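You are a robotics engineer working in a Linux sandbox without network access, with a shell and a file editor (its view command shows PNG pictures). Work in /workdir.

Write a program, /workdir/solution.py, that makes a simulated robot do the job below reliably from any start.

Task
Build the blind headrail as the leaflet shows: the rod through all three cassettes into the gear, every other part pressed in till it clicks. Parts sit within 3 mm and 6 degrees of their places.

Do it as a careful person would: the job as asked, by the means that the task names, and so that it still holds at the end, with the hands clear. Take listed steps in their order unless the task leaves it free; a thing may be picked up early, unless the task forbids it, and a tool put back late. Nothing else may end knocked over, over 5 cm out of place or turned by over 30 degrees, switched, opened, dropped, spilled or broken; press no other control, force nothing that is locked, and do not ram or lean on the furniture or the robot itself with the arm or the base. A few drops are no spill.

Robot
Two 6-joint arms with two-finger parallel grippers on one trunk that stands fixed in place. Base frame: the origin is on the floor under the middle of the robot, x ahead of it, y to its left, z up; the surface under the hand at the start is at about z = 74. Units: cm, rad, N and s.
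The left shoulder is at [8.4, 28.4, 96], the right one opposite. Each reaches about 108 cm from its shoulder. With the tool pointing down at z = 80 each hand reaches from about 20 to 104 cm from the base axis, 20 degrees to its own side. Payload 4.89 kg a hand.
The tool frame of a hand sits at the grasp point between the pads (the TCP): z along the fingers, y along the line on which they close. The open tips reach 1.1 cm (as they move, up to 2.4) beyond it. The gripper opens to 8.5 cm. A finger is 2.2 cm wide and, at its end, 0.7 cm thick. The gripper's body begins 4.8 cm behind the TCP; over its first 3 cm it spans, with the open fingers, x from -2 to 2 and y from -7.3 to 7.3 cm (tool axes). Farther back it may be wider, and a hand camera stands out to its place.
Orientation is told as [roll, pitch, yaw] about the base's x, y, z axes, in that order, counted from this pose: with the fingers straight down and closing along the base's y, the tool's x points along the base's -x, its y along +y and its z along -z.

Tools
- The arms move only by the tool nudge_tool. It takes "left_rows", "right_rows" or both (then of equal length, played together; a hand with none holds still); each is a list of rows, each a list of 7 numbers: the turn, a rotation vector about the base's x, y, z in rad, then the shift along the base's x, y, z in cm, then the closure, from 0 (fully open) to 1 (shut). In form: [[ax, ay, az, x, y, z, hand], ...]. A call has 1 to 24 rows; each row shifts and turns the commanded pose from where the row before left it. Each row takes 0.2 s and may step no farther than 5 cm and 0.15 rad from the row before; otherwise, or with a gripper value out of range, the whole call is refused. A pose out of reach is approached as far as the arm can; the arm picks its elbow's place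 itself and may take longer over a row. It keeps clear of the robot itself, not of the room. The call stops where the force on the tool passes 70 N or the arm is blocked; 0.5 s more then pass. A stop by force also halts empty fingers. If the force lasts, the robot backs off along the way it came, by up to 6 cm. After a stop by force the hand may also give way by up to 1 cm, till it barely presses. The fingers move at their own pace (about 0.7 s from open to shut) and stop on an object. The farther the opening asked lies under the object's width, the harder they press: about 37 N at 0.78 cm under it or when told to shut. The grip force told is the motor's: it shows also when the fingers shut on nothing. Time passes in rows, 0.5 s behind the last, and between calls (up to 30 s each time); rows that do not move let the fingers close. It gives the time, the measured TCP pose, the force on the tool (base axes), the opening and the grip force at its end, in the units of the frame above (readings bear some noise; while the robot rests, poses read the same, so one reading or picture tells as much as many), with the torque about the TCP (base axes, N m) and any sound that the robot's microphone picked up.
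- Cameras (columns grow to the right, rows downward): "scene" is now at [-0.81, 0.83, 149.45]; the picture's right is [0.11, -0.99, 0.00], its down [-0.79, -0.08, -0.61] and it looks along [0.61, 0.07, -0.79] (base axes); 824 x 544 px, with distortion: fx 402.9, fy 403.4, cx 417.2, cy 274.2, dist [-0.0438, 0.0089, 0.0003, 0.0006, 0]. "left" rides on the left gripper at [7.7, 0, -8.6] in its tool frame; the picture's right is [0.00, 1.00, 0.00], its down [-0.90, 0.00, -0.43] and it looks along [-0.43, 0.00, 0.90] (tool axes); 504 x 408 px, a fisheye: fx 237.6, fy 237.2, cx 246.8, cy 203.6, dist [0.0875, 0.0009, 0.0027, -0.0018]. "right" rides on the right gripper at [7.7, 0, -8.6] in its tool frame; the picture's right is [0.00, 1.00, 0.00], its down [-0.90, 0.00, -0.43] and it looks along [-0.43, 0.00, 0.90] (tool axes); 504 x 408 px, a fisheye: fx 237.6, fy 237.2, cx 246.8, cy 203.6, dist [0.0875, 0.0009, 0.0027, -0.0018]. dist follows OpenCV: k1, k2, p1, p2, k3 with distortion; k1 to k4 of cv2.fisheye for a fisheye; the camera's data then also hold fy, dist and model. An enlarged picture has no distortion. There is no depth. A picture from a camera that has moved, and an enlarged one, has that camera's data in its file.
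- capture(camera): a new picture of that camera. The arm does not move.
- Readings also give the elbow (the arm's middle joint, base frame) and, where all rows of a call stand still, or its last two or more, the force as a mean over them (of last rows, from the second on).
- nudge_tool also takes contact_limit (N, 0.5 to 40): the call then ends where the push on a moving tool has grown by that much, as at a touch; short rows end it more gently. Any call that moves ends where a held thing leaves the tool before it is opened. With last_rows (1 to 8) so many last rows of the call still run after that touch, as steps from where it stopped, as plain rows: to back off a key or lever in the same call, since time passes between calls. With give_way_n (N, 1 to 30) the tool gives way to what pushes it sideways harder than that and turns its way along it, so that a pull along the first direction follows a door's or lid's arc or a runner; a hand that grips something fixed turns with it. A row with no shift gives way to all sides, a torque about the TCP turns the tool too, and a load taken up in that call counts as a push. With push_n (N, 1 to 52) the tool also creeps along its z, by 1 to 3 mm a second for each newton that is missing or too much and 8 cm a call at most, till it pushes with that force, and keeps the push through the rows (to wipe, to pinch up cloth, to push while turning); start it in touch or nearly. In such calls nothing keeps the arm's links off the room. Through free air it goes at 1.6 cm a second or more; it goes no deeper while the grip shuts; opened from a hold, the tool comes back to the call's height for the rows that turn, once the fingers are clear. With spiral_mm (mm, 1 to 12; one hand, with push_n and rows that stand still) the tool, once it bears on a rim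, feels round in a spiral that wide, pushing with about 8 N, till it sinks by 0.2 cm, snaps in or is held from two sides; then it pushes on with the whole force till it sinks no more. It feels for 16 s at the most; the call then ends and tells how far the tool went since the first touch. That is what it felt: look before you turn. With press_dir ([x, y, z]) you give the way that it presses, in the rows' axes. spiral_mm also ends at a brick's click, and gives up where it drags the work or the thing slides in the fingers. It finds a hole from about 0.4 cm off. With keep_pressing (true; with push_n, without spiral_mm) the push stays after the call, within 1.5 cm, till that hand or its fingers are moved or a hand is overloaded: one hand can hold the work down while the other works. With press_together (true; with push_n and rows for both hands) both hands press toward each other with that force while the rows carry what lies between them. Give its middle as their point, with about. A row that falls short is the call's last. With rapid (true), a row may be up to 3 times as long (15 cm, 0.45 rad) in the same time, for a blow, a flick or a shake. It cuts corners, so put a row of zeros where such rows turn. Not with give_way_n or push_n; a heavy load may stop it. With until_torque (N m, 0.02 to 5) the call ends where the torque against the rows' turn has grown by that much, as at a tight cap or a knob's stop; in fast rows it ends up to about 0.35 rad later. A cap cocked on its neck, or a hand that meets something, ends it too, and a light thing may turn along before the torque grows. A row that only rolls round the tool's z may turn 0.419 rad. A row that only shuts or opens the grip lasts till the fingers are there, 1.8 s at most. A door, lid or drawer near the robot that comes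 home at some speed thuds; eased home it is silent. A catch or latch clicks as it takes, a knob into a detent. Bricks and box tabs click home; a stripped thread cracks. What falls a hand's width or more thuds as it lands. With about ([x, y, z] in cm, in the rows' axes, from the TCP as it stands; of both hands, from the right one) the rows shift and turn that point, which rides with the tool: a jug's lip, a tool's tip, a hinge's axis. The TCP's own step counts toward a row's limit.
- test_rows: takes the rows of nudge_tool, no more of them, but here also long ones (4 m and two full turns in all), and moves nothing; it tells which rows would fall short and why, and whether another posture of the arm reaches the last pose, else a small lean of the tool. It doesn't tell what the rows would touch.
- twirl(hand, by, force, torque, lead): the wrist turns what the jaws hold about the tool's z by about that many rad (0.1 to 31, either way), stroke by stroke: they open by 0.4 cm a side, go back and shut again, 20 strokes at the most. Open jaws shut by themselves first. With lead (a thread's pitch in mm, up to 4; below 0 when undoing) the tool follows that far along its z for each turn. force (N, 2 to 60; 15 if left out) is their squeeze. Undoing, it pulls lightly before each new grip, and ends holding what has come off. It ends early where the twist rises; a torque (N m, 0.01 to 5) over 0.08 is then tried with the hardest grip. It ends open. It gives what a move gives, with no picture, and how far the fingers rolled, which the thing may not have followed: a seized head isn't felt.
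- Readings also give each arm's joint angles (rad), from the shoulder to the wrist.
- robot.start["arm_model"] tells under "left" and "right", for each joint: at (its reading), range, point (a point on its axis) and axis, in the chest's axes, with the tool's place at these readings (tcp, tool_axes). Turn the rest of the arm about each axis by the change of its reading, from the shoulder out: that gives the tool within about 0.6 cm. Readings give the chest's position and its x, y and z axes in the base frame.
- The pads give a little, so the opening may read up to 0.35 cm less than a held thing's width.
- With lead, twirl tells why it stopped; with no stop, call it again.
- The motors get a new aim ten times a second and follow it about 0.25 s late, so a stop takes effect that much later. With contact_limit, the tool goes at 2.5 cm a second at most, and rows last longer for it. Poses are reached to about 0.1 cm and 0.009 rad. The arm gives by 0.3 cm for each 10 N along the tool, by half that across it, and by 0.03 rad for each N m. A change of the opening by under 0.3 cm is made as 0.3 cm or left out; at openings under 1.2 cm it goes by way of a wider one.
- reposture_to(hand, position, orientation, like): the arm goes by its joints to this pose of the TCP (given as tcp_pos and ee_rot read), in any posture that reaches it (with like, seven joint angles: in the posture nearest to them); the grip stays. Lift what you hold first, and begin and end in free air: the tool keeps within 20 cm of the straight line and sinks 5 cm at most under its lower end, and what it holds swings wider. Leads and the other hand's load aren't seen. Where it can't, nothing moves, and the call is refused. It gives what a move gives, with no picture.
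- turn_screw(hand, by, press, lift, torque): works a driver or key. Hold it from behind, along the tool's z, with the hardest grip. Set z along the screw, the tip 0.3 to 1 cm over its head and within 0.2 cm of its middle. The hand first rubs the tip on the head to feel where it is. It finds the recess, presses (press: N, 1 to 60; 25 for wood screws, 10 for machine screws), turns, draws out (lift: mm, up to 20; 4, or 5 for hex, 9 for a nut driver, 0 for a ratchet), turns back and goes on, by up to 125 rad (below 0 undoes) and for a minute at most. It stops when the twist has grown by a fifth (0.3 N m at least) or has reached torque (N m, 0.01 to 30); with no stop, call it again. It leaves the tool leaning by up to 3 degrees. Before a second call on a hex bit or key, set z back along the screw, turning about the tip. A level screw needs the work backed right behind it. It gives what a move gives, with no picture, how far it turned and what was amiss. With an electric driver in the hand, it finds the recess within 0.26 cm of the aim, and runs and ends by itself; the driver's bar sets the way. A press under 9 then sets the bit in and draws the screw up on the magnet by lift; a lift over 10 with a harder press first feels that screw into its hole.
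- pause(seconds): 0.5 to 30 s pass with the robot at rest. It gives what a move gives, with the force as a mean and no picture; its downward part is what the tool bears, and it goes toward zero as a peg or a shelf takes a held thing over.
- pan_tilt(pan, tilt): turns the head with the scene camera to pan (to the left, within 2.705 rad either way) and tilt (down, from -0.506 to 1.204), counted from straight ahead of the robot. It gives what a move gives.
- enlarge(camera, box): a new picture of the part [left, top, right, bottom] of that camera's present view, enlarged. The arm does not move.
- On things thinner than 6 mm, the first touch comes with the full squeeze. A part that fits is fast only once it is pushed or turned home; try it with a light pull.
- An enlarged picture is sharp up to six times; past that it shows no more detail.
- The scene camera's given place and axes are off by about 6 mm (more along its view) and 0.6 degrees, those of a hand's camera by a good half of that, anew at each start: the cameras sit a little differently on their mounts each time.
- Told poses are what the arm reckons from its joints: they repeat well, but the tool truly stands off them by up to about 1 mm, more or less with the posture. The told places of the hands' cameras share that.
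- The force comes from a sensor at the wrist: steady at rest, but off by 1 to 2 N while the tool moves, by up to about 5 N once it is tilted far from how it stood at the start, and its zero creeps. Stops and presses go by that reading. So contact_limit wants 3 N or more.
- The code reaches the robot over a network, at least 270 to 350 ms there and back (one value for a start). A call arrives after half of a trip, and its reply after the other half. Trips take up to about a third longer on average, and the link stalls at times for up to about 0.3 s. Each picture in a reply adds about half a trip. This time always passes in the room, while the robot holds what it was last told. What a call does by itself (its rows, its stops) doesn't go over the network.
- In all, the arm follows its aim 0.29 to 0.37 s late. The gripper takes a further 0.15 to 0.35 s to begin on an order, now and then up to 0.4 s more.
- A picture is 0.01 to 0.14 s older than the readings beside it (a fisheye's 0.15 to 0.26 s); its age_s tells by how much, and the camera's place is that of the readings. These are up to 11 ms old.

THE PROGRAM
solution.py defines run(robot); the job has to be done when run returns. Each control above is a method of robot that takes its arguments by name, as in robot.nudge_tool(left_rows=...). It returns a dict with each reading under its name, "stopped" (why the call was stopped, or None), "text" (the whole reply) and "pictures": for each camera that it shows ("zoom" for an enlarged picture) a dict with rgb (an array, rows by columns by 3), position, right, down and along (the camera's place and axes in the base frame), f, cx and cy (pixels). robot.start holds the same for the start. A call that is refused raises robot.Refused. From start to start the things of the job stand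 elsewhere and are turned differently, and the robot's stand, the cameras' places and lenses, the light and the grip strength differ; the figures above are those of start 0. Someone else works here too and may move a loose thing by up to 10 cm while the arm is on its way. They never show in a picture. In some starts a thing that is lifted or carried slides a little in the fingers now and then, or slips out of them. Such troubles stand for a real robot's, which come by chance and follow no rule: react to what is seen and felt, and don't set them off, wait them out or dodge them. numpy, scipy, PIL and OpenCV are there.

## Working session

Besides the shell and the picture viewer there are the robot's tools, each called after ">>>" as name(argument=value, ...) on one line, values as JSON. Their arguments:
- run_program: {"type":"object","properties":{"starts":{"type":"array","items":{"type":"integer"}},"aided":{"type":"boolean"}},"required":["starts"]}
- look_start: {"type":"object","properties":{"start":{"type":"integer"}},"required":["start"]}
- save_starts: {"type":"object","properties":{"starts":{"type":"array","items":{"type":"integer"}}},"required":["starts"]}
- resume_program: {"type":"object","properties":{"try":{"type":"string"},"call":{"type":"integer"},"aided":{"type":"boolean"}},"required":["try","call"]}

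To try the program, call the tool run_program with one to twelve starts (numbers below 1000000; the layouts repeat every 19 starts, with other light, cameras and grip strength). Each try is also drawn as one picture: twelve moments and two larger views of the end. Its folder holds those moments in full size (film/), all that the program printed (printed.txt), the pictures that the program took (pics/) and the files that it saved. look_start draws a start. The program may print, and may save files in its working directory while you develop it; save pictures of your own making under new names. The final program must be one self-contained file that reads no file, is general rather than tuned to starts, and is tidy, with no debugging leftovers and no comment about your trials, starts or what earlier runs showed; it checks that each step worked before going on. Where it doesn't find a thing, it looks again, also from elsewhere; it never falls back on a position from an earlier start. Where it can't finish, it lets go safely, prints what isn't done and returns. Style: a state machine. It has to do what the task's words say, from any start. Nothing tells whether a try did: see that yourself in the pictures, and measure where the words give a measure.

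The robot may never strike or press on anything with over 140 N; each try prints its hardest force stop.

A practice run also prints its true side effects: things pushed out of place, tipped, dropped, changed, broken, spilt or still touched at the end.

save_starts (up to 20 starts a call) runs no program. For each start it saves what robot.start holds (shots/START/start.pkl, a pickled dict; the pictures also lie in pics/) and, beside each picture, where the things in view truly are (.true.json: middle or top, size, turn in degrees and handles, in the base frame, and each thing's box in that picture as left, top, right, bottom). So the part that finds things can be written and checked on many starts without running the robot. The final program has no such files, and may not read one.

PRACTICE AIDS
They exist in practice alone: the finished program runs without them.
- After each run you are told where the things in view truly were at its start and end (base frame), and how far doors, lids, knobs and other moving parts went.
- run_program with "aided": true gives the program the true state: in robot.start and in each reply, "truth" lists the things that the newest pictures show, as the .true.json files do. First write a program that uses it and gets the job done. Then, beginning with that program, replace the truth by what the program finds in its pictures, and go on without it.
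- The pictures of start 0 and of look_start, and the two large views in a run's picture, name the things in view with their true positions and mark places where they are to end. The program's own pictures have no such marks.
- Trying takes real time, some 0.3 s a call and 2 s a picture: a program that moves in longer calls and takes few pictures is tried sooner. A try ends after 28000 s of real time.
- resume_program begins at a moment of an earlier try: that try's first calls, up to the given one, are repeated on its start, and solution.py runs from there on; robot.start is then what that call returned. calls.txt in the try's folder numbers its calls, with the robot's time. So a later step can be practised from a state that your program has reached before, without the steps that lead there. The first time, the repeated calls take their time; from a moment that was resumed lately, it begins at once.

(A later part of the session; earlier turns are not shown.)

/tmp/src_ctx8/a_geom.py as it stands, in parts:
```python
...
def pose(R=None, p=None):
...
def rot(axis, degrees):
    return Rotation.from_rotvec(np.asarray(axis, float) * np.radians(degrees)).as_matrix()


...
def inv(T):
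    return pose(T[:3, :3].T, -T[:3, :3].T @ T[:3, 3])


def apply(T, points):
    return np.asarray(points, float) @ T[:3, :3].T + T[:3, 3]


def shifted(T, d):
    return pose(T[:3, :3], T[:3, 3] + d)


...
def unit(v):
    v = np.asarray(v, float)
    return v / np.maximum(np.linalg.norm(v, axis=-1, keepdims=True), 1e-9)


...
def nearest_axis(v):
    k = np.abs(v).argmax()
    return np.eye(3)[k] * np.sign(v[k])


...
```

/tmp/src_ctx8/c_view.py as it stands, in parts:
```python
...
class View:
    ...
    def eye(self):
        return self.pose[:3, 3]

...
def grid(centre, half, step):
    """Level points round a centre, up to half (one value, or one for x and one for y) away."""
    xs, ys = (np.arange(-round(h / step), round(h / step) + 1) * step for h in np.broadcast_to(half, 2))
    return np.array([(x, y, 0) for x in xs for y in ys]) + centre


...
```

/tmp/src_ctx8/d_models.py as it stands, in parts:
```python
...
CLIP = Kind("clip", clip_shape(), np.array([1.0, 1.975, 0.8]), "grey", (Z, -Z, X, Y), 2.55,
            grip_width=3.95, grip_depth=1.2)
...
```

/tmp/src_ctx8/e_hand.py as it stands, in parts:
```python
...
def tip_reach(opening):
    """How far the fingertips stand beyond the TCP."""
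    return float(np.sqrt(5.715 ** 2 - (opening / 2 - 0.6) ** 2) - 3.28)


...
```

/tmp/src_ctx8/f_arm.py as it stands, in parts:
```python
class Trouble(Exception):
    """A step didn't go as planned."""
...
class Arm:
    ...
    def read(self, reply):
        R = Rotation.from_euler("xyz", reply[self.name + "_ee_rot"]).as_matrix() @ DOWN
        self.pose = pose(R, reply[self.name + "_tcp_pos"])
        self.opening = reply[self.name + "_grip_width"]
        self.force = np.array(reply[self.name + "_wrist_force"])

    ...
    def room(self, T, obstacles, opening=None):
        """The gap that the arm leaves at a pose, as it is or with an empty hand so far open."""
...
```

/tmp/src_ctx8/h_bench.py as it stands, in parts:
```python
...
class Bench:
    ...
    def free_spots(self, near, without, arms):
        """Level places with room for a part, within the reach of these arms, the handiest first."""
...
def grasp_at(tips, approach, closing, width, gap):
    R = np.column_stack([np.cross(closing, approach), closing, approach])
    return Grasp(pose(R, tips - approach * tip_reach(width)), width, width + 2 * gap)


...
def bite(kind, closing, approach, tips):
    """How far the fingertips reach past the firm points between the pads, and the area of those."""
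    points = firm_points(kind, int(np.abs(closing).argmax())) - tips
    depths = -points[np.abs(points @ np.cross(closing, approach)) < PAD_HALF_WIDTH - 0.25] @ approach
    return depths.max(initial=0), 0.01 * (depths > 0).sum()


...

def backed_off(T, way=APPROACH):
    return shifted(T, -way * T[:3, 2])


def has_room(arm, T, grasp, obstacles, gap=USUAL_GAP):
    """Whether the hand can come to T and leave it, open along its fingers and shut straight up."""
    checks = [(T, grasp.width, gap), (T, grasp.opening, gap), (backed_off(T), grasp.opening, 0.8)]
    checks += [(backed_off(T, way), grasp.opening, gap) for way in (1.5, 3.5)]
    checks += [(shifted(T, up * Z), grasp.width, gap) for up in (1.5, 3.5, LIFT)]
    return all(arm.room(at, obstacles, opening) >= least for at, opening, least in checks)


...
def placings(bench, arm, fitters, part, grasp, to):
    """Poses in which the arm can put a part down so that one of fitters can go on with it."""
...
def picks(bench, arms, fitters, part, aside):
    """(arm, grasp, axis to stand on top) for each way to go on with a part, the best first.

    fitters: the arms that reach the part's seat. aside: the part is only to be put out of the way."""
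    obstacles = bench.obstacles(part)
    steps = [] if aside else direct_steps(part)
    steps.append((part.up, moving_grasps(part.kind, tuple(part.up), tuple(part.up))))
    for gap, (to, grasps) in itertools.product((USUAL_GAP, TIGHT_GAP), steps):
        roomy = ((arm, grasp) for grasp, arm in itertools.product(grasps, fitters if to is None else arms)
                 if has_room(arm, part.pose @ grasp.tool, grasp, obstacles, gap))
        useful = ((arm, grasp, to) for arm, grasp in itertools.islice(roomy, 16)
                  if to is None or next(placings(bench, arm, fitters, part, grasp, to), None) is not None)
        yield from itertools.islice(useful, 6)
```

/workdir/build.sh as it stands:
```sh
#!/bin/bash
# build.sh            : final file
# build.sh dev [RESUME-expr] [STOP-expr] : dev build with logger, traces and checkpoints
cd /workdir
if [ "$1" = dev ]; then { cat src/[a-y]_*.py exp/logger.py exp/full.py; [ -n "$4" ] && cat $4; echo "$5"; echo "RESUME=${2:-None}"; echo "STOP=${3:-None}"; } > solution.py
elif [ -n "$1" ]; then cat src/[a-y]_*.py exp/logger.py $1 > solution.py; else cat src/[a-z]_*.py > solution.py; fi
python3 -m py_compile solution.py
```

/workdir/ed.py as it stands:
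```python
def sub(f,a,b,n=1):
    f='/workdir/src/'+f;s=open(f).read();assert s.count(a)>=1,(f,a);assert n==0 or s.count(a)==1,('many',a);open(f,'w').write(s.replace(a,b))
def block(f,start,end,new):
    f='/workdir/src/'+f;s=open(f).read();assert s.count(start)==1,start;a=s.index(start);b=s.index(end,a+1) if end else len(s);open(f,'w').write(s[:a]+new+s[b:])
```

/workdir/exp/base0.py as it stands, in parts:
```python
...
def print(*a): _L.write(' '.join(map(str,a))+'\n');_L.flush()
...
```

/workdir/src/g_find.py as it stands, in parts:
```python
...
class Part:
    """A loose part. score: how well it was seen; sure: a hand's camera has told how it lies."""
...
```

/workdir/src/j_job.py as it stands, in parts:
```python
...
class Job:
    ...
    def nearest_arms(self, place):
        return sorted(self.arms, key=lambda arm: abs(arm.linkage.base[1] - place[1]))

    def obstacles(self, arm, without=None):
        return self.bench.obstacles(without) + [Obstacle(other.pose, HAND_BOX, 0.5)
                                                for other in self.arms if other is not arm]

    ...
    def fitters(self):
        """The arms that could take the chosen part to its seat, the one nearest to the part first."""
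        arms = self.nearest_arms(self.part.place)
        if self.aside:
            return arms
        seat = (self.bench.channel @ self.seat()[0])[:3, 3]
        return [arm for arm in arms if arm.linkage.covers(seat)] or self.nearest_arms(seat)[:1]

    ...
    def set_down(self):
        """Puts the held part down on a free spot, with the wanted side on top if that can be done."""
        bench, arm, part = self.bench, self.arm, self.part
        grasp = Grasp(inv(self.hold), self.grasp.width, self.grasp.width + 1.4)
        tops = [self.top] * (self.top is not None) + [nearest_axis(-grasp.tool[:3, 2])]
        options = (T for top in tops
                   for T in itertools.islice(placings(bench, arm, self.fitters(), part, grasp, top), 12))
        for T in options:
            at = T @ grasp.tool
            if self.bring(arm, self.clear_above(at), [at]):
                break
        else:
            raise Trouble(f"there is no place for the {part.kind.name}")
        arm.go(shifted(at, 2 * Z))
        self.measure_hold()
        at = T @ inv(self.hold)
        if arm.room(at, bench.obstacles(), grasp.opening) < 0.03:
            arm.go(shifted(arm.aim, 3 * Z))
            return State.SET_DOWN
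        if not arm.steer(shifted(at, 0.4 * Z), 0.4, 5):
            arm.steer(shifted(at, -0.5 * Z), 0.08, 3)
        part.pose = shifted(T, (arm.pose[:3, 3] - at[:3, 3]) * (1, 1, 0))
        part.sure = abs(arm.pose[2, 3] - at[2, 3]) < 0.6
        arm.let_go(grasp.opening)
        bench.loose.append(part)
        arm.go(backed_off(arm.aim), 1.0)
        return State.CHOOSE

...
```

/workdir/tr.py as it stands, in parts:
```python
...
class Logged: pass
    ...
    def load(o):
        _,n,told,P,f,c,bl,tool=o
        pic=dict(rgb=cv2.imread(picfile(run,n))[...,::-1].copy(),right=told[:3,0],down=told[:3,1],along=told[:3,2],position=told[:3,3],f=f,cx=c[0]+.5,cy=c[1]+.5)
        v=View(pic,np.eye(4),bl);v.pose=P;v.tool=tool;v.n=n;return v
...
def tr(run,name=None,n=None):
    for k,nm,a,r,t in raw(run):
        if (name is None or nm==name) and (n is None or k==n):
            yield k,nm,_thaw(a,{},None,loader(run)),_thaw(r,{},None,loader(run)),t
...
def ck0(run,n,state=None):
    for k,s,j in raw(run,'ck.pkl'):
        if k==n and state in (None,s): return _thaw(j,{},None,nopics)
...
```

View /tmp/a.png

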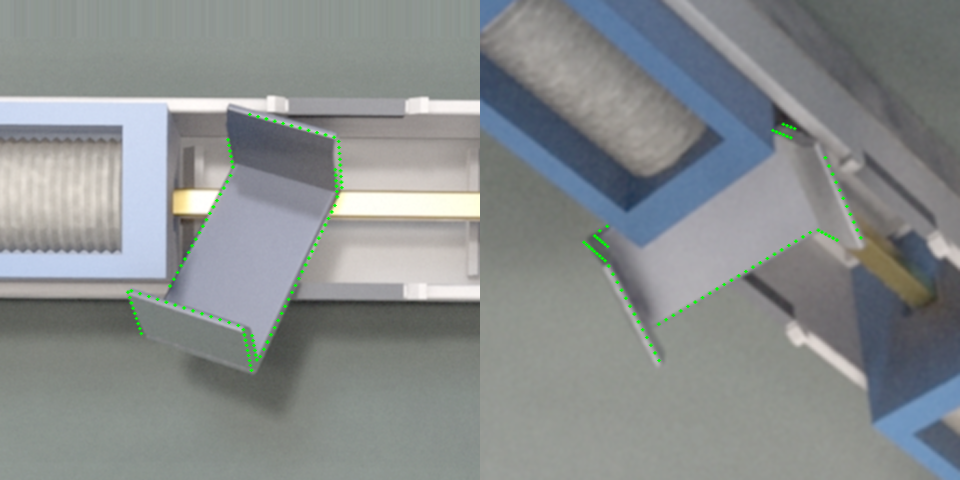

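```bash
cd /workdir && cat > /tmp/e6.py <<'EOF'
exec(open('/workdir/ed.py').read())
sub('h_bench.py','''def backed_off(''','''def rescue_grasps(part):
    """Grasps from above on any bit of a part that sticks out, the firmest first."""
    kind, down, found = part.kind, -part.pose[2, :3], []
    for closing, lean in itertools.product(np.eye(3), (0, 17, -17, 34, -34)):
        if abs(closing @ down) > 0.7:
            continue
        approach = rot(closing, lean) @ unit(down - closing * (closing @ down))
        for tips in grid(np.zeros(3), 3.3, 0.3)[:, :2] @ (approach, np.cross(closing, approach)):
            reach, area = bite(kind, closing, approach, tips)
            if 0.55 < reach < 1.3 and area > 0.1:
                found += [(reach + min(area, 0.5) + gap + approach @ down,
                           grasp_at(tips, approach, side * closing, 2 * kind.half @ closing, gap))
                          for side in (-1, 1) for gap in (0.6, 0.3)]
    return [grasp for _, grasp in sorted(found, key=lambda item: -item[0])]


def backed_off(''')
sub('h_bench.py','''        yield from itertools.islice(useful, 6)
''','''        yield from itertools.islice(useful, 6)
    rescues = ((arm, grasp, part.up) for grasp, arm in itertools.product(rescue_grasps(part), arms)
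               if has_room(arm, part.pose @ grasp.tool, grasp, obstacles, 0.05))
    yield from itertools.islice(rescues, 0, 12, 3)
''')
sub('j_job.py','''            raise Trouble(f"there is no place for the {part.kind.name}")
''','''            for spot in bench.free_spots(part.place, part, [arm])[:1]:
                self.taken_at = shifted(self.taken_at, (spot - self.taken_at[:3, 3]) * (1, 1, 0))
            raise Trouble(f"the {part.kind.name} can't be stood on a side")
''')
EOF
python3 /tmp/e6.py; ./build.sh; cat > /tmp/t38.py <<'EOF'
exec(open('/workdir/tr.py').read())
import time,sys,pickle
P=pickle.load(open('/tmp/perched.pkl','rb'))
for r,n,s in [('103',879,'FOLLOW_LEAD'),('104',681,'FOLLOW_LEAD')]:
    run='025_start'+r;job=ck0(run,n,s);b=job.bench
    part=Part(CLIP,P[r],1,True);b.loose.append(part);b.unclear=[];job.part=part;job.aside=False
    t0=time.time();G=rescue_grasps(part);ob=b.obstacles(part);arms=job.nearest_arms(part.place)
    ok=[(a,g) for g in G for a in arms if has_room(a,part.pose@g.tool,g,ob,.05)]
    print(r,len(G),len(ok),time.time()-t0)
    for a,g in ok[:12:3]:
        at=inv(b.channel)@part.pose@g.tool
        print('  ',a.name,'tips',np.round(apply(at,tip_reach(g.width)*Z),2),'z',np.round(at[:3,2],2),g.width,g.opening,np.round(bite(CLIP,g.tool[:3,1],g.tool[:3,2],apply(g.tool,tip_reach(g.width)*Z)),2),[next(placings(b,a,job.fitters(),part,g,to),None) is not None for to in (part.up,nearest_axis(-g.tool[:3,2]))])
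EOF
python3 /tmp/t38.py
```

```text
103 1496 0 4.898566246032715
104 1440 0 4.451474666595459
```

```bash
cd /workdir && cat > /tmp/e7.py <<'EOF'
exec(open('/workdir/ed.py').read())
block('h_bench.py','def rescue_grasps(','def backed_off','''def rescue_grasps(part):
    """Grasps from above on any bit of a part that sticks out, the firmest first. Some turn it as they shut."""
    kind, down, found = part.kind, -part.pose[2, :3], []
    for closing, lean in itertools.product(np.eye(3), (0, 20, -20, 40, -40)):
        if abs(closing @ down) > 0.7:
            continue
        approach = rot(closing, lean) @ unit(down - closing * (closing @ down))
        for tips in grid(np.zeros(3), 3.3, 0.3)[:, :2] @ (approach, np.cross(closing, approach)):
            reach, area = bite(kind, closing, approach, tips)
            if not (0.5 < reach < 1.2 and area > 0.05):
                continue
            for askew in (0, 12, -12, 24, -24):
                line, gap = rot(approach, askew) @ closing, 0.35 + 0.025 * abs(askew)
                found += [(reach + 2 * min(area, 0.3) + approach @ down - gap,
                           grasp_at(tips, approach, side * line, 2 * kind.half @ closing, gap)) for side in (-1, 1)]
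    return [grasp for _, grasp in sorted(found, key=lambda item: -item[0])]


''')
EOF
python3 /tmp/e7.py; ./build.sh; python3 /tmp/t38.py; cat >> /tmp/t38.py <<'EOF'
    a=arms[0];R=sorted(((a.room(part.pose@g.tool,ob,g.opening),i) for i,g in enumerate(G)),reverse=True)
    for rm,i in R[:200:20]:
        g=G[i];at=inv(b.channel)@part.pose@g.tool
        print('    room %.2f'%rm,'tips',np.round(apply(at,tip_reach(g.width)*Z),2),'z',np.round(at[:3,2],2),'y',np.round(at[:3,1],2),g.opening,[round(a.room(T,ob,o),2) for T,o in [(part.pose@g.tool,g.width),(backed_off(part.pose@g.tool),g.opening),(backed_off(part.pose@g.tool,1.5),g.opening),(shifted(part.pose@g.tool,1.5*Z),g.width)]])
EOF
```

```text
103 3410 128 12.849739789962769
   left tips [8.12 3.03 3.83] z [-0.28  0.09 -0.95] 2.0 3.9000000000000004 [1.26 0.45] [False, False]
   right tips [8.12 3.03 3.83] z [-0.28  0.09 -0.95] 2.0 3.9000000000000004 [1.26 0.45] [False, False]
   left tips [8.03 3.37 3.25] z [-0.28  0.09 -0.95] 2.0 3.3 [1.28 0.12] [False, False]
   right tips [8.2  2.69 4.4 ] z [-0.28  0.09 -0.95] 2.0 3.9000000000000004 [1.   0.34] [False, False]
104 3660 0 11.103253364562988
```

```bash
cd /workdir && python3 /tmp/t38.py | sed -n '/^104/,$p'
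```

```text
104 3660 0 11.28042984008789
    room 0.78 tips [-5.   -0.07  2.45] z [ 0.49 -0.32 -0.81] y [-0.06 -0.94  0.34] 5.8500000000000005 [np.float64(-0.22), 3.0, np.float64(1.07), np.float64(-0.22)]
    room 0.53 tips [-6.03 -0.32  2.67] z [ 0.49 -0.32 -0.81] y [-0.06 -0.94  0.34] 5.8500000000000005 [np.float64(-0.27), 3.0, np.float64(1.01), np.float64(-0.13)]
    room 0.40 tips [-5.42 -0.45  2.09] z [ 0.18 -0.47 -0.86] y [ 0.11  0.88 -0.46] 5.8500000000000005 [np.float64(-0.26), 3.0, np.float64(1.1), np.float64(-0.26)]
    room 0.24 tips [-4.52 -0.28  1.83] z [ 0.18 -0.47 -0.86] y [-0.11 -0.88  0.46] 5.8500000000000005 [np.float64(-0.17), 3.0, np.float64(1.07), np.float64(-0.14)]
    room 0.14 tips [-6.37 -0.71  2.25] z [ 0.49 -0.32 -0.81] y [ 0.06  0.94 -0.34] 5.8500000000000005 [np.float64(-0.26), np.float64(2.85), np.float64(0.62), np.float64(-0.24)]
    room 0.07 tips [-4.07 -0.07  1.89] z [ 0.49 -0.32 -0.81] y [ 0.12 -0.89  0.43] 5.25 [np.float64(-0.24), np.float64(2.59), np.float64(0.56), np.float64(-0.22)]
    room 0.02 tips [-5.39 -0.12  2.6 ] z [ 0.49 -0.32 -0.81] y [-0.12  0.89 -0.43] 5.25 [np.float64(-0.23), np.float64(2.85), np.float64(0.51), np.float64(-0.23)]
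    room -0.02 tips [-6.54 -0.87  2.09] z [ 0.18 -0.47 -0.86] y [ 0.11  0.88 -0.46] 5.8500000000000005 [np.float64(-0.32), 3.0, np.float64(0.68), np.float64(-0.32)]
    room -0.07 tips [-4.19 -0.32  1.57] z [ 0.18 -0.47 -0.86] y [-0.1   0.87 -0.49] 5.25 [np.float64(-0.26), 3.0, np.float64(0.48), np.float64(-0.26)]
    room -0.11 tips [-6.83 -0.81  2.36] z [-0.16 -0.56 -0.81] y [ 0.1  -0.83  0.55] 5.25 [np.float64(-0.32), 3.0, np.float64(0.38), np.float64(-0.32)]
```

```bash
cd /workdir && sed -i "s/for i,g in enumerate(G)),reverse=True)/for i,g in enumerate(G) if g.width<2.5),reverse=True)/; s/R\[:200:20\]/R[:12]/; s/for r,n,s in \[('103',879,'FOLLOW_LEAD'),/for r,n,s in [/" /tmp/t38.py && python3 /tmp/t38.py | sed 's/np.float64//g'
```

```text
104 3660 0 11.301188707351685
    room 0.05 tips [-5.32 -3.28  2.09] z [-0.18 -0.05 -0.98] y [-0.98 -0.03  0.18] 3.3 [(0.08), 3.0, (0.13), (0.23)]
    room 0.05 tips [-5.32 -3.28  2.09] z [-0.18 -0.05 -0.98] y [ 0.98  0.03 -0.18] 3.3 [(0.08), 3.0, (0.13), (0.23)]
    room 0.03 tips [-5.42 -3.06  1.84] z [-0.25  0.29 -0.92] y [-0.97 -0.04  0.25] 3.3 [(0.04), 3.0, (0.47), (0.04)]
    room 0.03 tips [-5.42 -3.06  1.84] z [-0.25  0.29 -0.92] y [ 0.97  0.04 -0.25] 3.3 [(0.04), 3.0, (0.47), (0.04)]
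    room 0.01 tips [-5.52 -2.53  2.05] z [-0.29  0.59 -0.75] y [-0.9   0.09  0.43] 3.9000000000000004 [(-0.19), 3.0, (0.9), (-0.1)]
    room 0.01 tips [-5.52 -2.53  2.05] z [-0.29  0.59 -0.75] y [ 0.9  -0.09 -0.43] 3.9000000000000004 [(-0.19), 3.0, (0.9), (-0.1)]
    room -0.05 tips [-5.5  -2.97  1.56] z [-0.25  0.29 -0.92] y [-0.97 -0.04  0.25] 3.3 [(-0.05), 3.0, (0.38), (-0.05)]
    room -0.05 tips [-5.5  -2.97  1.56] z [-0.25  0.29 -0.92] y [ 0.97  0.04 -0.25] 3.3 [(-0.05), 3.0, (0.38), (-0.05)]
    room -0.09 tips [-5.31 -2.66  2.97] z [-0.18 -0.05 -0.98] y [-0.97  0.17  0.17] 3.9000000000000004 [(-0.16), 3.0, (0.46), (0.62)]
    room -0.09 tips [-5.31 -2.66  2.97] z [-0.18 -0.05 -0.98] y [ 0.97 -0.17 -0.17] 3.9000000000000004 [(-0.16), 3.0, (0.46), (0.62)]
    room -0.09 tips [-5.23 -2.59  3.45] z [-0.08 -0.37 -0.92] y [-0.99  0.14  0.03] 3.9000000000000004 [(-0.18), 3.0, (-0.08), (0.78)]
    room -0.09 tips [-5.23 -2.59  3.45] z [-0.08 -0.37 -0.92] y [ 0.99 -0.14 -0.03] 3.9000000000000004 [(-0.18), 3.0, (-0.08), (0.78)]
```

```bash
cd /workdir && sed -i 's/grasp, obstacles, 0.05))/grasp, obstacles, 0.0))/' src/h_bench.py && sed -i 's/ob,.05)/ob,0.)/' /tmp/t38.py && ./build.sh && python3 /tmp/t38.py | head -5 | sed 's/np.float64//g'; grep -n "SEED" runs/025_start103/solution.py 2>/dev/null | tail -1; rm -rf runs/025_start*/pics runs/026*/pics; df -h /workdir | tail -1; ./build.sh dev None "lambda job,st: job.troubles>7" exp/drops.py "SEED=0;P_DROP=0.7"; python3 -m pyflakes src/*.py 2>/dev/null | grep -v undefined | head
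```

```text
104 3660 8 11.306382179260254
   left tips [-5.32 -3.28  2.09] z [-0.18 -0.05 -0.98] 2.0 3.3 [0.66 0.1 ] [False, False]
   right tips [-5.32 -3.28  2.09] z [-0.18 -0.05 -0.98] 2.0 3.3 [0.66 0.1 ] [False, False]
   left tips [-5.42 -3.06  1.84] z [-0.25  0.29 -0.92] 2.0 3.3 [0.6 0.1] [False, True]
    room 0.05 tips [-5.32 -3.28  2.09] z [-0.18 -0.05 -0.98] y [-0.98 -0.03  0.18] 3.3 [(0.08), 3.0, (0.13), (0.23)]
2663:SEED=0;P_DROP=0.7
/dev/vda        252G  2.6G   79G   4% /
```

>>> run_program(starts=[103,104,107,108,109,111], aided=true)

```text
start 103: the program ran to its end; ended at 2516 s after 1125 calls; force stops 0; side effects: none; picture: runs/027_start103/film.png
truly, at the start (base frame, cm): drive rod middle [45.8, 10.0, 76.3], turned -90.0 degrees; winder gear middle [41.6, 41.3, 76.5], turned -75.0 degrees; cord cassette middle [74.2, -30.3, 75.9], turned -46.0 degrees; cord cassette middle [63.7, -0.5, 76.3], turned -27.0 degrees; cord cassette middle [75.7, -10.2, 75.4], turned 147.0 degrees; end plug middle [60.6, -12.9, 75.8], turned 133.0 degrees; mounting clip middle [51.6, 49.0, 75.7], turned 68.0 degrees; mounting clip middle [47.6, 30.3, 75.7], turned 98.0 degrees; headrail work board middle [55.3, 7.0, 75.0], turned -90.0 degrees; headrail channel middle [56.3, 13.0, 76.6], turned -90.0 degrees
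truly, at the end (base frame, cm): drive rod middle [54.4, 14.3, 76.8], turned -96.0 degrees; winder gear middle [56.2, 30.9, 77.5], turned -97.0 degrees; cord cassette middle [53.0, 2.1, 77.3], turned -96.0 degrees; cord cassette middle [55.4, 24.3, 77.3], turned 84.0 degrees; cord cassette middle [54.2, 13.2, 77.3], turned 84.0 degrees; end plug middle [52.3, -3.6, 77.4], turned 83.0 degrees; mounting clip middle [53.6, 7.6, 77.5], turned -96.0 degrees; mounting clip middle [54.8, 18.8, 77.5], turned 84.0 degrees
INSERT: TEST DROP
INSERT: TEST DROP
INSERT: TEST DROP
PICK_ROD: TEST DROP
INSERT: TEST DROP
INSERT: TEST DROP
PICK: the left hand doesn't hold what it should
PICK: the left hand doesn't hold what it should
PICK: the right hand was stopped: stopped in row 3 (right hand): the held thing left the tool; the commanded pose is now the measured one
SET_DOWN: the clip can't be stood on a side
The headrail is built.

start 104: the program ran to its end; ended at 3766 s after 1345 calls; force stops 0; side effects: none; picture: runs/027_start104/film.png
truly, at the start (base frame, cm): drive rod middle [45.8, 0.0, 76.3], turned -90.0 degrees; winder gear middle [63.3, 9.3, 76.5], turned 152.0 degrees; cord cassette middle [63.1, -48.5, 75.8], turned 173.0 degrees; cord cassette middle [69.9, -14.5, 76.3], turned -25.0 degrees; cord cassette middle [45.6, -21.1, 76.3], turned -140.0 degrees; end plug middle [40.7, -0.9, 75.8], turned -169.0 degrees; mounting clip middle [48.7, 39.1, 75.2], turned 14.0 degrees; mounting clip middle [51.7, 32.7, 75.7], turned 8.0 degrees; headrail channel middle [56.3, 3.0, 76.6], turned -90.0 degrees; headrail work board middle [55.3, -3.0, 75.0], turned -90.0 degrees; headrail leaflet middle [90.0, -6.7, 87.3], turned -103.0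 degrees
truly, at the end (base frame, cm): drive rod middle [65.1, 2.5, 76.8], turned -111.0 degrees; winder gear middle [71.1, 18.1, 77.5], turned -111.0 degrees; cord cassette middle [60.7, -8.9, 77.3], turned -111.0 degrees; cord cassette middle [68.7, 12.0, 77.3], turned -111.0 degrees; cord cassette middle [64.7, 1.5, 77.3], turned 69.0 degrees; end plug middle [58.6, -14.3, 77.4], turned 69.0 degrees; mounting clip middle [49.0, 38.9, 75.2], turned 15.0 degrees; mounting clip middle [66.9, 7.3, 77.1], turned -111.0 degrees
INSPECT: no gear shows where one was seen
INSERT: TEST DROP
INSERT: TEST DROP
PICK_ROD: TEST DROP
INSERT: TEST DROP
INSPECT: no clip shows where one was seen
INSERT: the clip doesn't go into the channel
PICK: the hand met something on its way to the clip
INSPECT: no clip shows where one was seen
INSERT: the clip doesn't go into the channel
INSERT: the clip doesn't go into the channel
PICK: the hand can't get at the clip

start 107: the program ran to its end; ended at 2543 s after 1260 calls; force stops 0; side effects: none; picture: runs/027_start107/film.png
truly, at the start (base frame, cm): drive rod middle [55.8, 10.0, 76.3], turned -90.0 degrees; winder gear middle [48.1, 32.0, 76.1], turned 169.0 degrees; cord cassette middle [84.3, -6.5, 75.9], turned 154.0 degrees; cord cassette middle [80.8, -27.5, 76.3], turned -50.0 degrees; cord cassette middle [75.8, -38.1, 75.9], turned -143.0 degrees; end plug middle [47.9, -29.5, 75.4], turned -180.0 degrees; mounting clip middle [82.8, 41.2, 75.2], turned -110.0 degrees; mounting clip middle [92.3, 46.0, 74.8], turned 89.0 degrees; headrail channel middle [66.3, 13.0, 76.6], turned -90.0 degrees; headrail work board middle [65.3, 7.0, 75.0], turned -90.0 degrees
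truly, at the end (base frame, cm): drive rod middle [66.2, 14.4, 76.8], turned -91.0 degrees; winder gear middle [66.5, 31.0, 77.5], turned -91.0 degrees; cord cassette middle [66.4, 24.5, 77.3], turned 89.0 degrees; cord cassette middle [66.2, 13.3, 77.3], turned -91.0 degrees; cord cassette middle [66.0, 2.1, 77.3], turned -91.0 degrees; end plug middle [65.9, -3.7, 77.4], turned 89.0 degrees; mounting clip middle [66.3, 18.9, 77.5], turned 89.0 degrees; mounting clip middle [66.1, 7.7, 77.5], turned 89.0 degrees
INSERT: TEST DROP
PICK: the left hand was stopped: stopped in row 5 (left hand): the held thing left the tool; the commanded pose is now the measured one
INSERT: TEST DROP
PICK: the left hand was stopped: stopped in row 5 (left hand): the held thing left the tool; the commanded pose is now the measured one
INSERT: TEST DROP
INSERT: TEST DROP
FEED_ROD: TEST DROP
INSPECT: no clip shows where one was seen
INSERT: TEST DROP
INSERT: TEST DROP
INSERT: the left hand was stopped on its way: stopped in row 7 (left hand): the held thing left the tool; the commanded pose is now the measured one
SET_DOWN: the clip can't be stood on a side
SET_DOWN: the clip can't be stood on a side
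The headrail is built.

start 108: the program ran to its end; ended at 2544 s after 1224 calls; force stops 0; side effects: none; picture: runs/027_start108/film.png
truly, at the start (base frame, cm): drive rod middle [35.8, 0.0, 76.3], turned -90.0 degrees; winder gear middle [53.0, 8.7, 76.5], turned -88.0 degrees; cord cassette middle [46.3, -23.0, 76.3], turned -4.0 degrees; cord cassette middle [40.8, -42.5, 76.3], turned 101.0 degrees; cord cassette middle [32.1, -38.1, 76.3], turned 38.0 degrees; end plug middle [42.5, -17.3, 75.8], turned -86.0 degrees; mounting clip middle [52.6, -2.2, 75.7], turned 59.0 degrees; mounting clip middle [62.0, 19.3, 75.2], turned -11.0 degrees; headrail channel middle [46.3, 3.0, 76.6], turned -90.0 degrees; headrail work board middle [45.3, -3.0, 75.0], turned -90.0 degrees; headrail leaflet middle [83.5, -0.7, 87.3], turned -97.0 degrees
truly, at the end (base frame, cm): drive rod middle [46.6, 4.3, 76.8], turned -91.0 degrees; winder gear middle [46.9, 20.9, 77.5], turned -91.0 degrees; cord cassette middle [46.8, 14.4, 77.3], turned 89.0 degrees; cord cassette middle [46.4, -8.0, 77.3], turned -91.0 degrees; cord cassette middle [46.6, 3.2, 77.3], turned 89.0 degrees; end plug middle [46.3, -13.8, 77.5], turned -91.0 degrees; mounting clip middle [46.7, 8.8, 77.5], turned 89.0 degrees; mounting clip middle [46.5, -2.4, 77.5], turned -91.0 degrees
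INSERT: TEST DROP
SET_DOWN: the left hand was stopped on its way: stopped in row 8 (left hand): the held thing left the tool; the commanded pose is now the measured one
PICK: the left hand was stopped: stopped in row 5 (left hand): the held thing left the tool; the commanded pose is now the measured one
INSERT: TEST DROP
INSERT: TEST DROP
INSPECT: no cassette shows where one was seen
INSERT: TEST DROP
FEED_ROD: TEST DROP
INSERT: the right hand was stopped on its way: stopped in row 9 (right hand): the held thing left the tool; the commanded pose is now the measured one
INSERT: TEST DROP
INSERT: TEST DROP
INSERT: TEST DROP
The headrail is built.

start 109: the program ran to its end; ended at 1593 s after 820 calls; force stops 0; side effects: none; picture: runs/027_start109/film.png
truly, at the start (base frame, cm): drive rod middle [50.8, 0.0, 76.3], turned -90.0 degrees; winder gear middle [67.5, 9.3, 76.5], turned 130.0 degrees; cord cassette middle [58.5, -18.3, 76.3], turned -9.0 degrees; cord cassette middle [56.6, -24.3, 76.3], turned -92.0 degrees; cord cassette middle [74.3, -40.1, 76.3], turned 171.0 degrees; end plug middle [42.3, -24.7, 75.4], turned 180.0 degrees; mounting clip middle [54.9, 18.5, 75.7], turned -173.0 degrees; mounting clip middle [74.2, 16.4, 75.7], turned -137.0 degrees; headrail channel middle [61.3, 3.0, 76.6], turned -90.0 degrees; headrail work board middle [60.3, -3.0, 75.0], turned -90.0 degrees
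truly, at the end (base frame, cm): drive rod middle [61.6, 4.1, 76.8], turned -90.0 degrees; winder gear middle [61.5, 20.8, 77.5], turned -90.0 degrees; cord cassette middle [61.5, 14.3, 77.3], turned -90.0 degrees; cord cassette middle [61.6, 3.1, 77.3], turned 90.0 degrees; cord cassette middle [61.6, -8.1, 77.3], turned 90.0 degrees; end plug middle [61.6, -13.9, 77.4], turned 90.0 degrees; mounting clip middle [61.5, 8.7, 77.5], turned 90.0 degrees; mounting clip middle [61.6, -2.5, 77.5], turned -90.0 degrees
INSERT: TEST DROP
INSERT: TEST DROP
FEED_ROD: TEST DROP
INSERT: TEST DROP
The headrail is built.

start 111: the program ran to its end; ended at 2129 s after 1115 calls; force stops 0; side effects: none; picture: runs/027_start111/film.png
truly, at the start (base frame, cm): drive rod middle [45.8, 0.0, 76.3], turned -90.0 degrees; winder gear middle [56.2, 41.5, 76.1], turned 70.0 degrees; cord cassette middle [68.3, -5.6, 76.3], turned 125.0 degrees; cord cassette middle [73.1, -37.1, 75.9], turned 98.0 degrees; cord cassette middle [55.0, -44.6, 76.3], turned 106.0 degrees; end plug middle [59.9, -23.7, 75.8], turned -42.0 degrees; mounting clip middle [49.2, 36.0, 75.7], turned 36.0 degrees; mounting clip middle [50.1, 13.1, 75.7], turned -47.0 degrees; headrail channel middle [56.3, 3.0, 76.6], turned -90.0 degrees; headrail work board middle [55.3, -3.0, 75.0], turned -90.0 degrees
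truly, at the end (base frame, cm): drive rod middle [56.2, 3.9, 76.8], turned -90.0 degrees; winder gear middle [56.2, 20.7, 77.5], turned -90.0 degrees; cord cassette middle [56.2, 14.1, 77.3], turned 90.0 degrees; cord cassette middle [56.2, 2.9, 77.3], turned 90.0 degrees; cord cassette middle [56.2, -8.3, 77.3], turned 90.0 degrees; end plug middle [56.3, -14.0, 77.4], turned 90.0 degrees; mounting clip middle [56.2, -2.7, 77.5], turned -90.0 degrees; mounting clip middle [56.2, 8.5, 77.5], turned 90.0 degrees
INSERT: TEST DROP
INSERT: TEST DROP
SET_DOWN: the right hand was stopped on its way: stopped in row 5 (right hand): the held thing left the tool; the commanded pose is now the measured one
INSERT: TEST DROP
FEED_ROD: TEST DROP
INSERT: TEST DROP
PICK: the left hand was stopped: stopped in row 6 (left hand): the held thing left the tool; the commanded pose is now the measured one
SET_DOWN: the right hand was stopped on its way: stopped in row 19 (right hand): the held thing left the tool; the commanded pose is now the measured one
INSERT: TEST DROP
INSERT: TEST DROP
The headrail is built.
```

```bash
cd /workdir && grep -v '^   \[' runs/027_start104/out.txt | grep -v 'find_near\|== CHOOSE\|find_parts' | cut -c1-180 | awk '/TEST DROP/{n=NR} {a[NR]=$0} END{for(i=n;i<n+95;i++)print a[i]}' | sed 's/ real [0-9]*//'
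```

```text
PRINT INSERT: TEST DROP
== RECOVER call 680 t 1342.6 clip [51.49 33.09 75.68] x[0.99 0.12 0.  ] z[-0. -0.  1.]
== SURVEY call 684 t 1350.4 clip [51.49 33.09 75.68] x[0.99 0.12 0.  ] z[-0. -0.  1.]
  > changes 0.3s [[(56.8), (9.7)], [(48.4), (31.8)], [(51.1), (29.4)]]
== FOLLOW_LEAD call 693 t 1355.6 clip [51.49 33.09 75.68] x[0.99 0.12 0.  ] z[-0. -0.  1.]
  > way_up 0.0s clip sure inf sup 0.75 [55.83  9.74 79.96] x[ 1.   -0.01 -0.09] z[-0.08 -0.56 -0.83] TRUE d=[-0.17  0.44  2.86] yaw -91.0 tilt 92
  > way_up 0.0s clip sure inf sup 0.80 [56.06  9.39 77.06] x[0.02 1.   0.01] z[ 1.   -0.02 -0.01] TRUE d=[ 0.06  0.09 -0.04] yaw -91.0 tilt 92
== PICK call 699 t 1390.6 clip [56.2   9.52 76.88] x[0. 1. 0.] z[ 1. -0. -0.]
  > find_again 0.0s clip sup 0.48 moved [0.07 0.22 0.03] 2.5deg TRUE d=[ 0.27  0.44 -0.2 ] yaw -91.0 tilt 92
== SET_DOWN call 707 t 1435.5 clip [56.29  9.76 76.88] x[0.06 1.   0.  ] z[ 1.   -0.06 -0.  ]
  > find_held 0.1s clip sup 0.53 moved [-0.06 -0.12 -0.07] 3.7deg TRUE d=[-0.1   0.34 -0.04] yaw -80.0 tilt 90
== PICK call 715 t 1449.0 clip [67.29  7.03 76.88] x[0. 1. 0.] z[ 1. -0.  0.]
  > find_again 0.0s clip sup 0.40 moved [-0.14 -0.3   0.04] 8.8deg TRUE d=[-0.25  0.03 -0.18] yaw -81.0 tilt 92
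== INSPECT call 720 t 1461.9 clip [67.29  7.03 76.88] x[0. 1. 0.] z[ 1. -0.  0.]
  > way_up 0.0s clip sure inf sup 0.60 [67.3   5.13 77.64] x[-0.75  0.57 -0.33] z[0.37 0.78 0.51] TRUE d=[-0.1  -1.57  0.54] yaw -81.0 tilt 92
PRINT INSPECT: no clip shows where one was seen
== RECOVER call 731 t 1507.4 clip [67.29  7.03 76.88] x[0. 1. 0.] z[ 1. -0.  0.]
== SURVEY call 735 t 1528.4 clip [67.29  7.03 76.88] x[0. 1. 0.] z[ 1. -0.  0.]
  > changes 0.3s [[(57.7), (-8.1)], [(57.8), (-13.2)], [(52.2), (10.2)], [(56.7), (2.8)], [(52.0), (17.3)], [(56.5), (14.7)]]
== FOLLOW_LEAD call 744 t 1534.0 clip [67.29  7.03 76.88] x[0. 1. 0.] z[ 1. -0.  0.]
  > way_up 0.0s clip sure inf sup 0.61 [61.23 -5.82 78.93] x[-0.31 -0.44 -0.84] z[-0.88  0.47  0.07] TRUE d=[ -6.17 -12.52   1.83] yaw -81.0 tilt 92
== FOLLOW_LEAD call 753 t 1591.4 clip [67.29  7.03 76.88] x[0. 1. 0.] z[ 1. -0.  0.]
  > way_up 0.0s clip sure inf sup 0.77 [ 59.12 -11.82  79.59] x[-0.93  0.36  0.01] z[ 0.32  0.84 -0.43] TRUE d=[ -8.28 -18.52   2.49] yaw -81.0 tilt 92
  > way_up 0.0s clip sure inf sup 0.67 [ 59.41 -12.52  77.1 ] x[0.37 0.93 0.02] z[ 0.84 -0.32 -0.44] TRUE d=[ -7.99 -19.22   0.  ] yaw -81.0 tilt 92
  > way_up 0.0s clip sure inf sup 0.58 [ 59.41 -12.52  77.23] x[0.36 0.93 0.02] z[ 0.84 -0.32 -0.44] TRUE d=[ -7.99 -19.22   0.13] yaw -81.0 tilt 92
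== FOLLOW_LEAD call 766 t 1682.7 clip [67.29  7.03 76.88] x[0. 1. 0.] z[ 1. -0.  0.]
== FOLLOW_LEAD call 777 t 1748.3 clip [67.29  7.03 76.88] x[0. 1. 0.] z[ 1. -0.  0.]
== FOLLOW_LEAD call 786 t 1805.8 clip [67.29  7.03 76.88] x[0. 1. 0.] z[ 1. -0.  0.]
== FOLLOW_LEAD call 795 t 1868.7 clip [67.29  7.03 76.88] x[0. 1. 0.] z[ 1. -0.  0.]
== SURVEY call 804 t 1927.5 clip [67.29  7.03 76.88] x[0. 1. 0.] z[ 1. -0.  0.]
== INSPECT call 813 t 1945.8 clip [48.62 39.02 75.29] x[0.97 0.24 0.03] z[-0.08  0.17  0.98]
  > way_up 0.0s clip sure inf sup 0.88 [48.67 39.05 75.28] x[0.97 0.24 0.  ] z[-0.06  0.23  0.97] TRUE d=[-0.03 -0.05  0.08] yaw 14.0 tilt 13
  > way_up 0.0s clip sure inf sup 0.93 [48.68 39.06 75.27] x[0.97 0.24 0.01] z[-0.06  0.22  0.97] TRUE d=[-0.02 -0.04  0.07] yaw 14.0 tilt 13
== PICK call 820 t 1967.1 clip [48.68 39.06 75.27] x[0.97 0.24 0.01] z[-0.06  0.22  0.97]
  > find_again 0.0s clip sup 0.91 moved [ 0.01 -0.    0.04] 1.0deg TRUE d=[-0.01 -0.04  0.11] yaw 14.0 tilt 13
== INSERT call 830 t 1987.9 clip [48.69 39.06 75.31] x[0.97 0.25 0.01] z[-0.07  0.21  0.98]
  > find_held 0.2s clip sup 0.80 moved [-0.03  0.   -0.02] 0.1deg TRUE d=[-0.01 -0.05  0.08] yaw 69.0 tilt 1
  > find_rail 0.3s yaw -111.60 sup 0.80 marks 0.65 moved [-0.02  0.05  0.11] -0.49deg TRUE d=[-0.02  0.01  0.11] yaw -112.0 tilt 0
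  > find_held 0.2s clip sup 0.82 moved [-0.01 -0.    0.01] 0.1deg TRUE d=[ 0.04 -0.05  0.07] yaw 68.0 tilt 1
  > find_rail 0.3s yaw -111.59 sup 0.86 marks 0.75 moved [0.   0.02 0.08] 0.01deg TRUE d=[-0.02  0.03  0.08] yaw -112.0 tilt 0
  > find_held 0.1s clip sup 0.86 moved [-0.01 -0.    0.01] 0.1deg TRUE d=[-0.04 -0.04  0.03] yaw 68.0 tilt 1
  > find_rail 0.3s yaw -111.57 sup 0.87 marks 0.76 moved [-0.   -0.    0.08] 0.02deg TRUE d=[-0.02  0.02  0.08] yaw -112.0 tilt 0
  > find_held 0.1s clip sup 0.86 moved [-0.01 -0.    0.01] 0.1deg TRUE d=[-0.04  0.04  0.04] yaw 68.0 tilt 1
  > find_rail 0.3s yaw -111.60 sup 0.86 marks 0.75 moved [0.01 0.   0.08] -0.03deg TRUE d=[-0.01  0.03  0.08] yaw -112.0 tilt 0
  > find_held 0.2s clip sup 0.85 moved [-0.01  0.    0.  ] 0.1deg TRUE d=[ 0.02  0.05 -0.  ] yaw 68.0 tilt 1
  > find_rail 0.3s yaw -111.64 sup 0.85 marks 0.78 moved [ 0.01 -0.01  0.08] -0.04deg TRUE d=[-0.    0.02  0.08] yaw -112.0 tilt 0
PRINT INSERT: the clip doesn't go into the channel
== RECOVER call 882 t 2081.5 clip [67.02  6.35 79.8 ] x[0.36 0.93 0.  ] z[-0. -0.  1.]
== PUT_BACK call 884 t 2086.1 clip [67.02  6.35 79.8 ] x[0.36 0.93 0.  ] z[-0. -0.  1.]
== SURVEY call 890 t 2102.2 clip [67.02  6.35 79.8 ] x[0.36 0.93 0.  ] z[-0. -0.  1.]
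  > changes 0.3s [[(68.1), (7.3)], [(71.1), (12.1)], [(70.0), (16.4)], [(68.3), (1.0)], [(62.8), (-3.3)], [(64.5), (4.0)]]
== FOLLOW_LEAD call 899 t 2105.2 clip [67.02  6.35 79.8 ] x[0.36 0.93 0.  ] z[-0. -0.  1.]
  > way_up 0.0s clip sure inf sup 0.82 [66.94  6.55 76.66] x[-0.13  0.99  0.02] z[ 0.93  0.13 -0.35] TRUE d=[-0.66 -0.05 -0.44] yaw -82.0 tilt 92
  > way_up 0.0s clip sure inf sup 0.55 [66.6  9.5 81.5] x[0.2  0.47 0.86] z[ 0.96 -0.27 -0.08] TRUE d=[-1.   2.9  4.4] yaw -82.0 tilt 92
  > way_up 0.0s clip sure inf sup 0.51 [67.18  6.57 77.12] x[-0.12  0.99  0.02] z[ 0.96  0.13 -0.24] TRUE d=[-0.42 -0.03  0.02] yaw -82.0 tilt 92
  > way_up 0.0s clip sure inf sup 0.78 [67.46  6.61 77.16] x[-0.13  0.99  0.02] z[ 0.99  0.14 -0.1 ] TRUE d=[-0.14  0.01  0.06] yaw -82.0 tilt 92
== PICK call 912 t 2174.8 clip [67.46  6.61 77.16] x[-0.13  0.99  0.02] z[ 0.99  0.14 -0.1 ]
  > find_again 0.0s clip sup 0.70 moved [-0.03  0.05 -0.05] 1.0deg TRUE d=[-0.17  0.06  0.01] yaw -82.0 tilt 92
== SET_DOWN call 921 t 2215.7 clip [67.43  6.66 77.11] x[-0.13  0.99  0.01] z[ 0.99  0.13 -0.09]
  > find_held 0.2s clip sup 0.69 moved [ 0.14 -0.   -0.03] 2.6deg TRUE d=[-0.03  0.03 -0.02] yaw -59.0 tilt 87
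== PICK call 929 t 2228.7 clip [57.33  8.98 76.88] x[-0.5   0.87  0.  ] z[0.87 0.5  0.  ]
  > find_again 0.0s clip sup 0.74 moved [ 0.08 -0.01  0.02] 1.1deg TRUE d=[ 0.01 -0.03 -0.2 ] yaw -61.0 tilt 92
PRINT PICK: the hand met something on its way to the clip
== RECOVER call 936 t 2243.1 clip [57.43  8.97 76.88] x[-0.48  0.87 -0.  ] z[ 0.87  0.48 -0.  ]
== SURVEY call 940 t 2251.0 clip [57.43  8.97 76.88] x[-0.48  0.87 -0.  ] z[ 0.87  0.48 -0.  ]
== INSPECT call 949 t 2255.3 clip [57.43  8.97 76.88] x[-0.48  0.87 -0.  ] z[ 0.87  0.48 -0.  ]
  > way_up 0.0s clip sure inf sup 0.56 [55.04  8.56 80.13] x[ 0.35 -0.72 -0.6 ] z[-0.81  0.09 -0.58] TRUE d=[-2.36 -0.44  3.03] yaw -61.0 tilt 92
  > way_up 0.0s clip sure inf sup 0.73 [57.37  8.99 77.16] x[-0.47  0.88  0.02] z[ 0.88  0.47 -0.03] TRUE d=[-0.03 -0.01  0.06] yaw -61.0 tilt 92
== PICK call 955 t 2282.6 clip [57.51  9.29 76.88] x[-0.49  0.87  0.  ] z[ 0.87  0.49 -0.  ]
  > find_again 0.0s clip sup 0.75 moved [-0.01 -0.25 -0.02] 0.1deg TRUE d=[ 0.1   0.04 -0.25] yaw -61.0 tilt 92
== SET_DOWN call 963 t 2325.0 clip [57.5   9.05 76.87] x[-0.49  0.87 -0.  ] z[0.87 0.49 0.  ]
  > find_held 0.1s clip sup 0.50 moved [-0.05  0.08 -0.01] 0.1deg TRUE d=[-0.1  -0.04 -0.15] yaw -112.0 tilt 93
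== PICK call 971 t 2339.1 clip [67.31  7.02 76.88] x[0. 1. 0.] z[ 1. -0.  0.]
  > find_again 0.0s clip sup 0.40 moved [-0.74  0.2   0.04] 17.6deg TRUE d=[-0.32 -0.08 -0.18] yaw -111.0 tilt 92
== INSPECT call 976 t 2350.9 clip [67.31  7.02 76.88] x[0. 1. 0.] z[ 1. -0.  0.]
  > way_up 0.0s clip sure inf sup 0.61 [67.15  5.9  77.1 ] x[-0.74  0.58 -0.34] z[0.39 0.79 0.48] TRUE d=[ 0.25 -1.4   0.  ] yaw -111.0 tilt 92
PRINT INSPECT: no clip shows where one was seen
== RECOVER call 987 t 2395.9 clip [67.31  7.02 76.88] x[0. 1. 0.] z[ 1. -0.  0.]
== SURVEY call 991 t 2416.9 clip [67.31  7.02 76.88] x[0. 1. 0.] z[ 1. -0.  0.]
  > changes 0.3s [[(52.1), (12.4)], [(52.1), (16.2)], [(58.4), (3.3)], [(53.8), (-6.5)], [(56.9), (14.4)], [(68.2), (4.5)]]
== FOLLOW_LEAD call 1000 t 2422.5 clip [67.31  7.02 76.88] x[0. 1. 0.] z[ 1. -0.  0.]
  > way_up 0.0s clip sure inf sup 0.55 [48.16 11.23 78.84] x[-0.08  0.95  0.29] z[ 0.99  0.12 -0.12] TRUE d=[-18.74   3.93   1.74] yaw -111.0 tilt 92
== FOLLOW_LEAD call 1009 t 2474.4 clip [67.31  7.02 76.88] x[0. 1. 0.] z[ 1. -0.  0.]
== FOLLOW_LEAD call 1018 t 2531.8 clip [67.31  7.02 76.88] x[0. 1. 0.] z[ 1. -0.  0.]
  > way_up 0.0s clip sure inf sup 0.62 [62.06  0.6  81.55] x[ 0.23 -0.64 -0.73] z[-0.88  0.17 -0.43] TRUE d=[-4.84 -6.7   4.45] yaw -111.0 tilt 92
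== FOLLOW_LEAD call 1027 t 2591.5 clip [67.31  7.02 76.88] x[0. 1. 0.] z[ 1. -0.  0.]
== FOLLOW_LEAD call 1038 t 2657.2 clip [67.31  7.02 76.88] x[0. 1. 0.] z[ 1. -0.  0.]
  > way_up 0.0s clip sure inf sup 0.84 [69.   12.16 81.71] x[ 0.93 -0.36 -0.05] z[-0.34 -0.83 -0.43] TRUE d=[2.1  4.86 4.61] yaw -111.0 tilt 92
  > way_up 0.0s clip sure inf sup 0.54 [69.19 16.52 79.73] x[-0.25 -0.81  0.53] z[-0.97  0.21 -0.14] TRUE d=[2.29 9.22 2.63] yaw -111.0 tilt 92
== FOLLOW_LEAD call 1049 t 2723.9 clip [67.31  7.02 76.88] x[0. 1. 0.] z[ 1. -0.  0.]
  > way_up 0.0s clip sure inf sup 0.73 [70.63 16.2  80.65] x[ 0.53 -0.11  0.84] z[ 0.75 -0.41 -0.53] TRUE d=[3.73 8.9  3.55] yaw -111.0 tilt 92
  > way_up 0.0s clip sure inf sup 0.60 [70.22 15.28 79.77] x[-0.36 -0.93  0.1 ] z[-0.86  0.29 -0.41] TRUE d=[3.32 7.98 2.67] yaw -111.0 tilt 92
== SURVEY call 1058 t 2787.5 clip [67.31  7.02 76.88] x[0. 1. 0.] z[ 1. -0.  0.]
== INSPECT call 1067 t 2808.8 clip [48.6  38.92 75.44] x[0.98 0.21 0.  ] z[-0.06  0.26  0.96]
  > way_up 0.0s clip sure inf sup 0.85 [48.66 38.8  75.46] x[0.97 0.24 0.01] z[-0.07  0.22  0.97] TRUE d=[-0.14 -0.2   0.26] yaw 14.0 tilt 13
```

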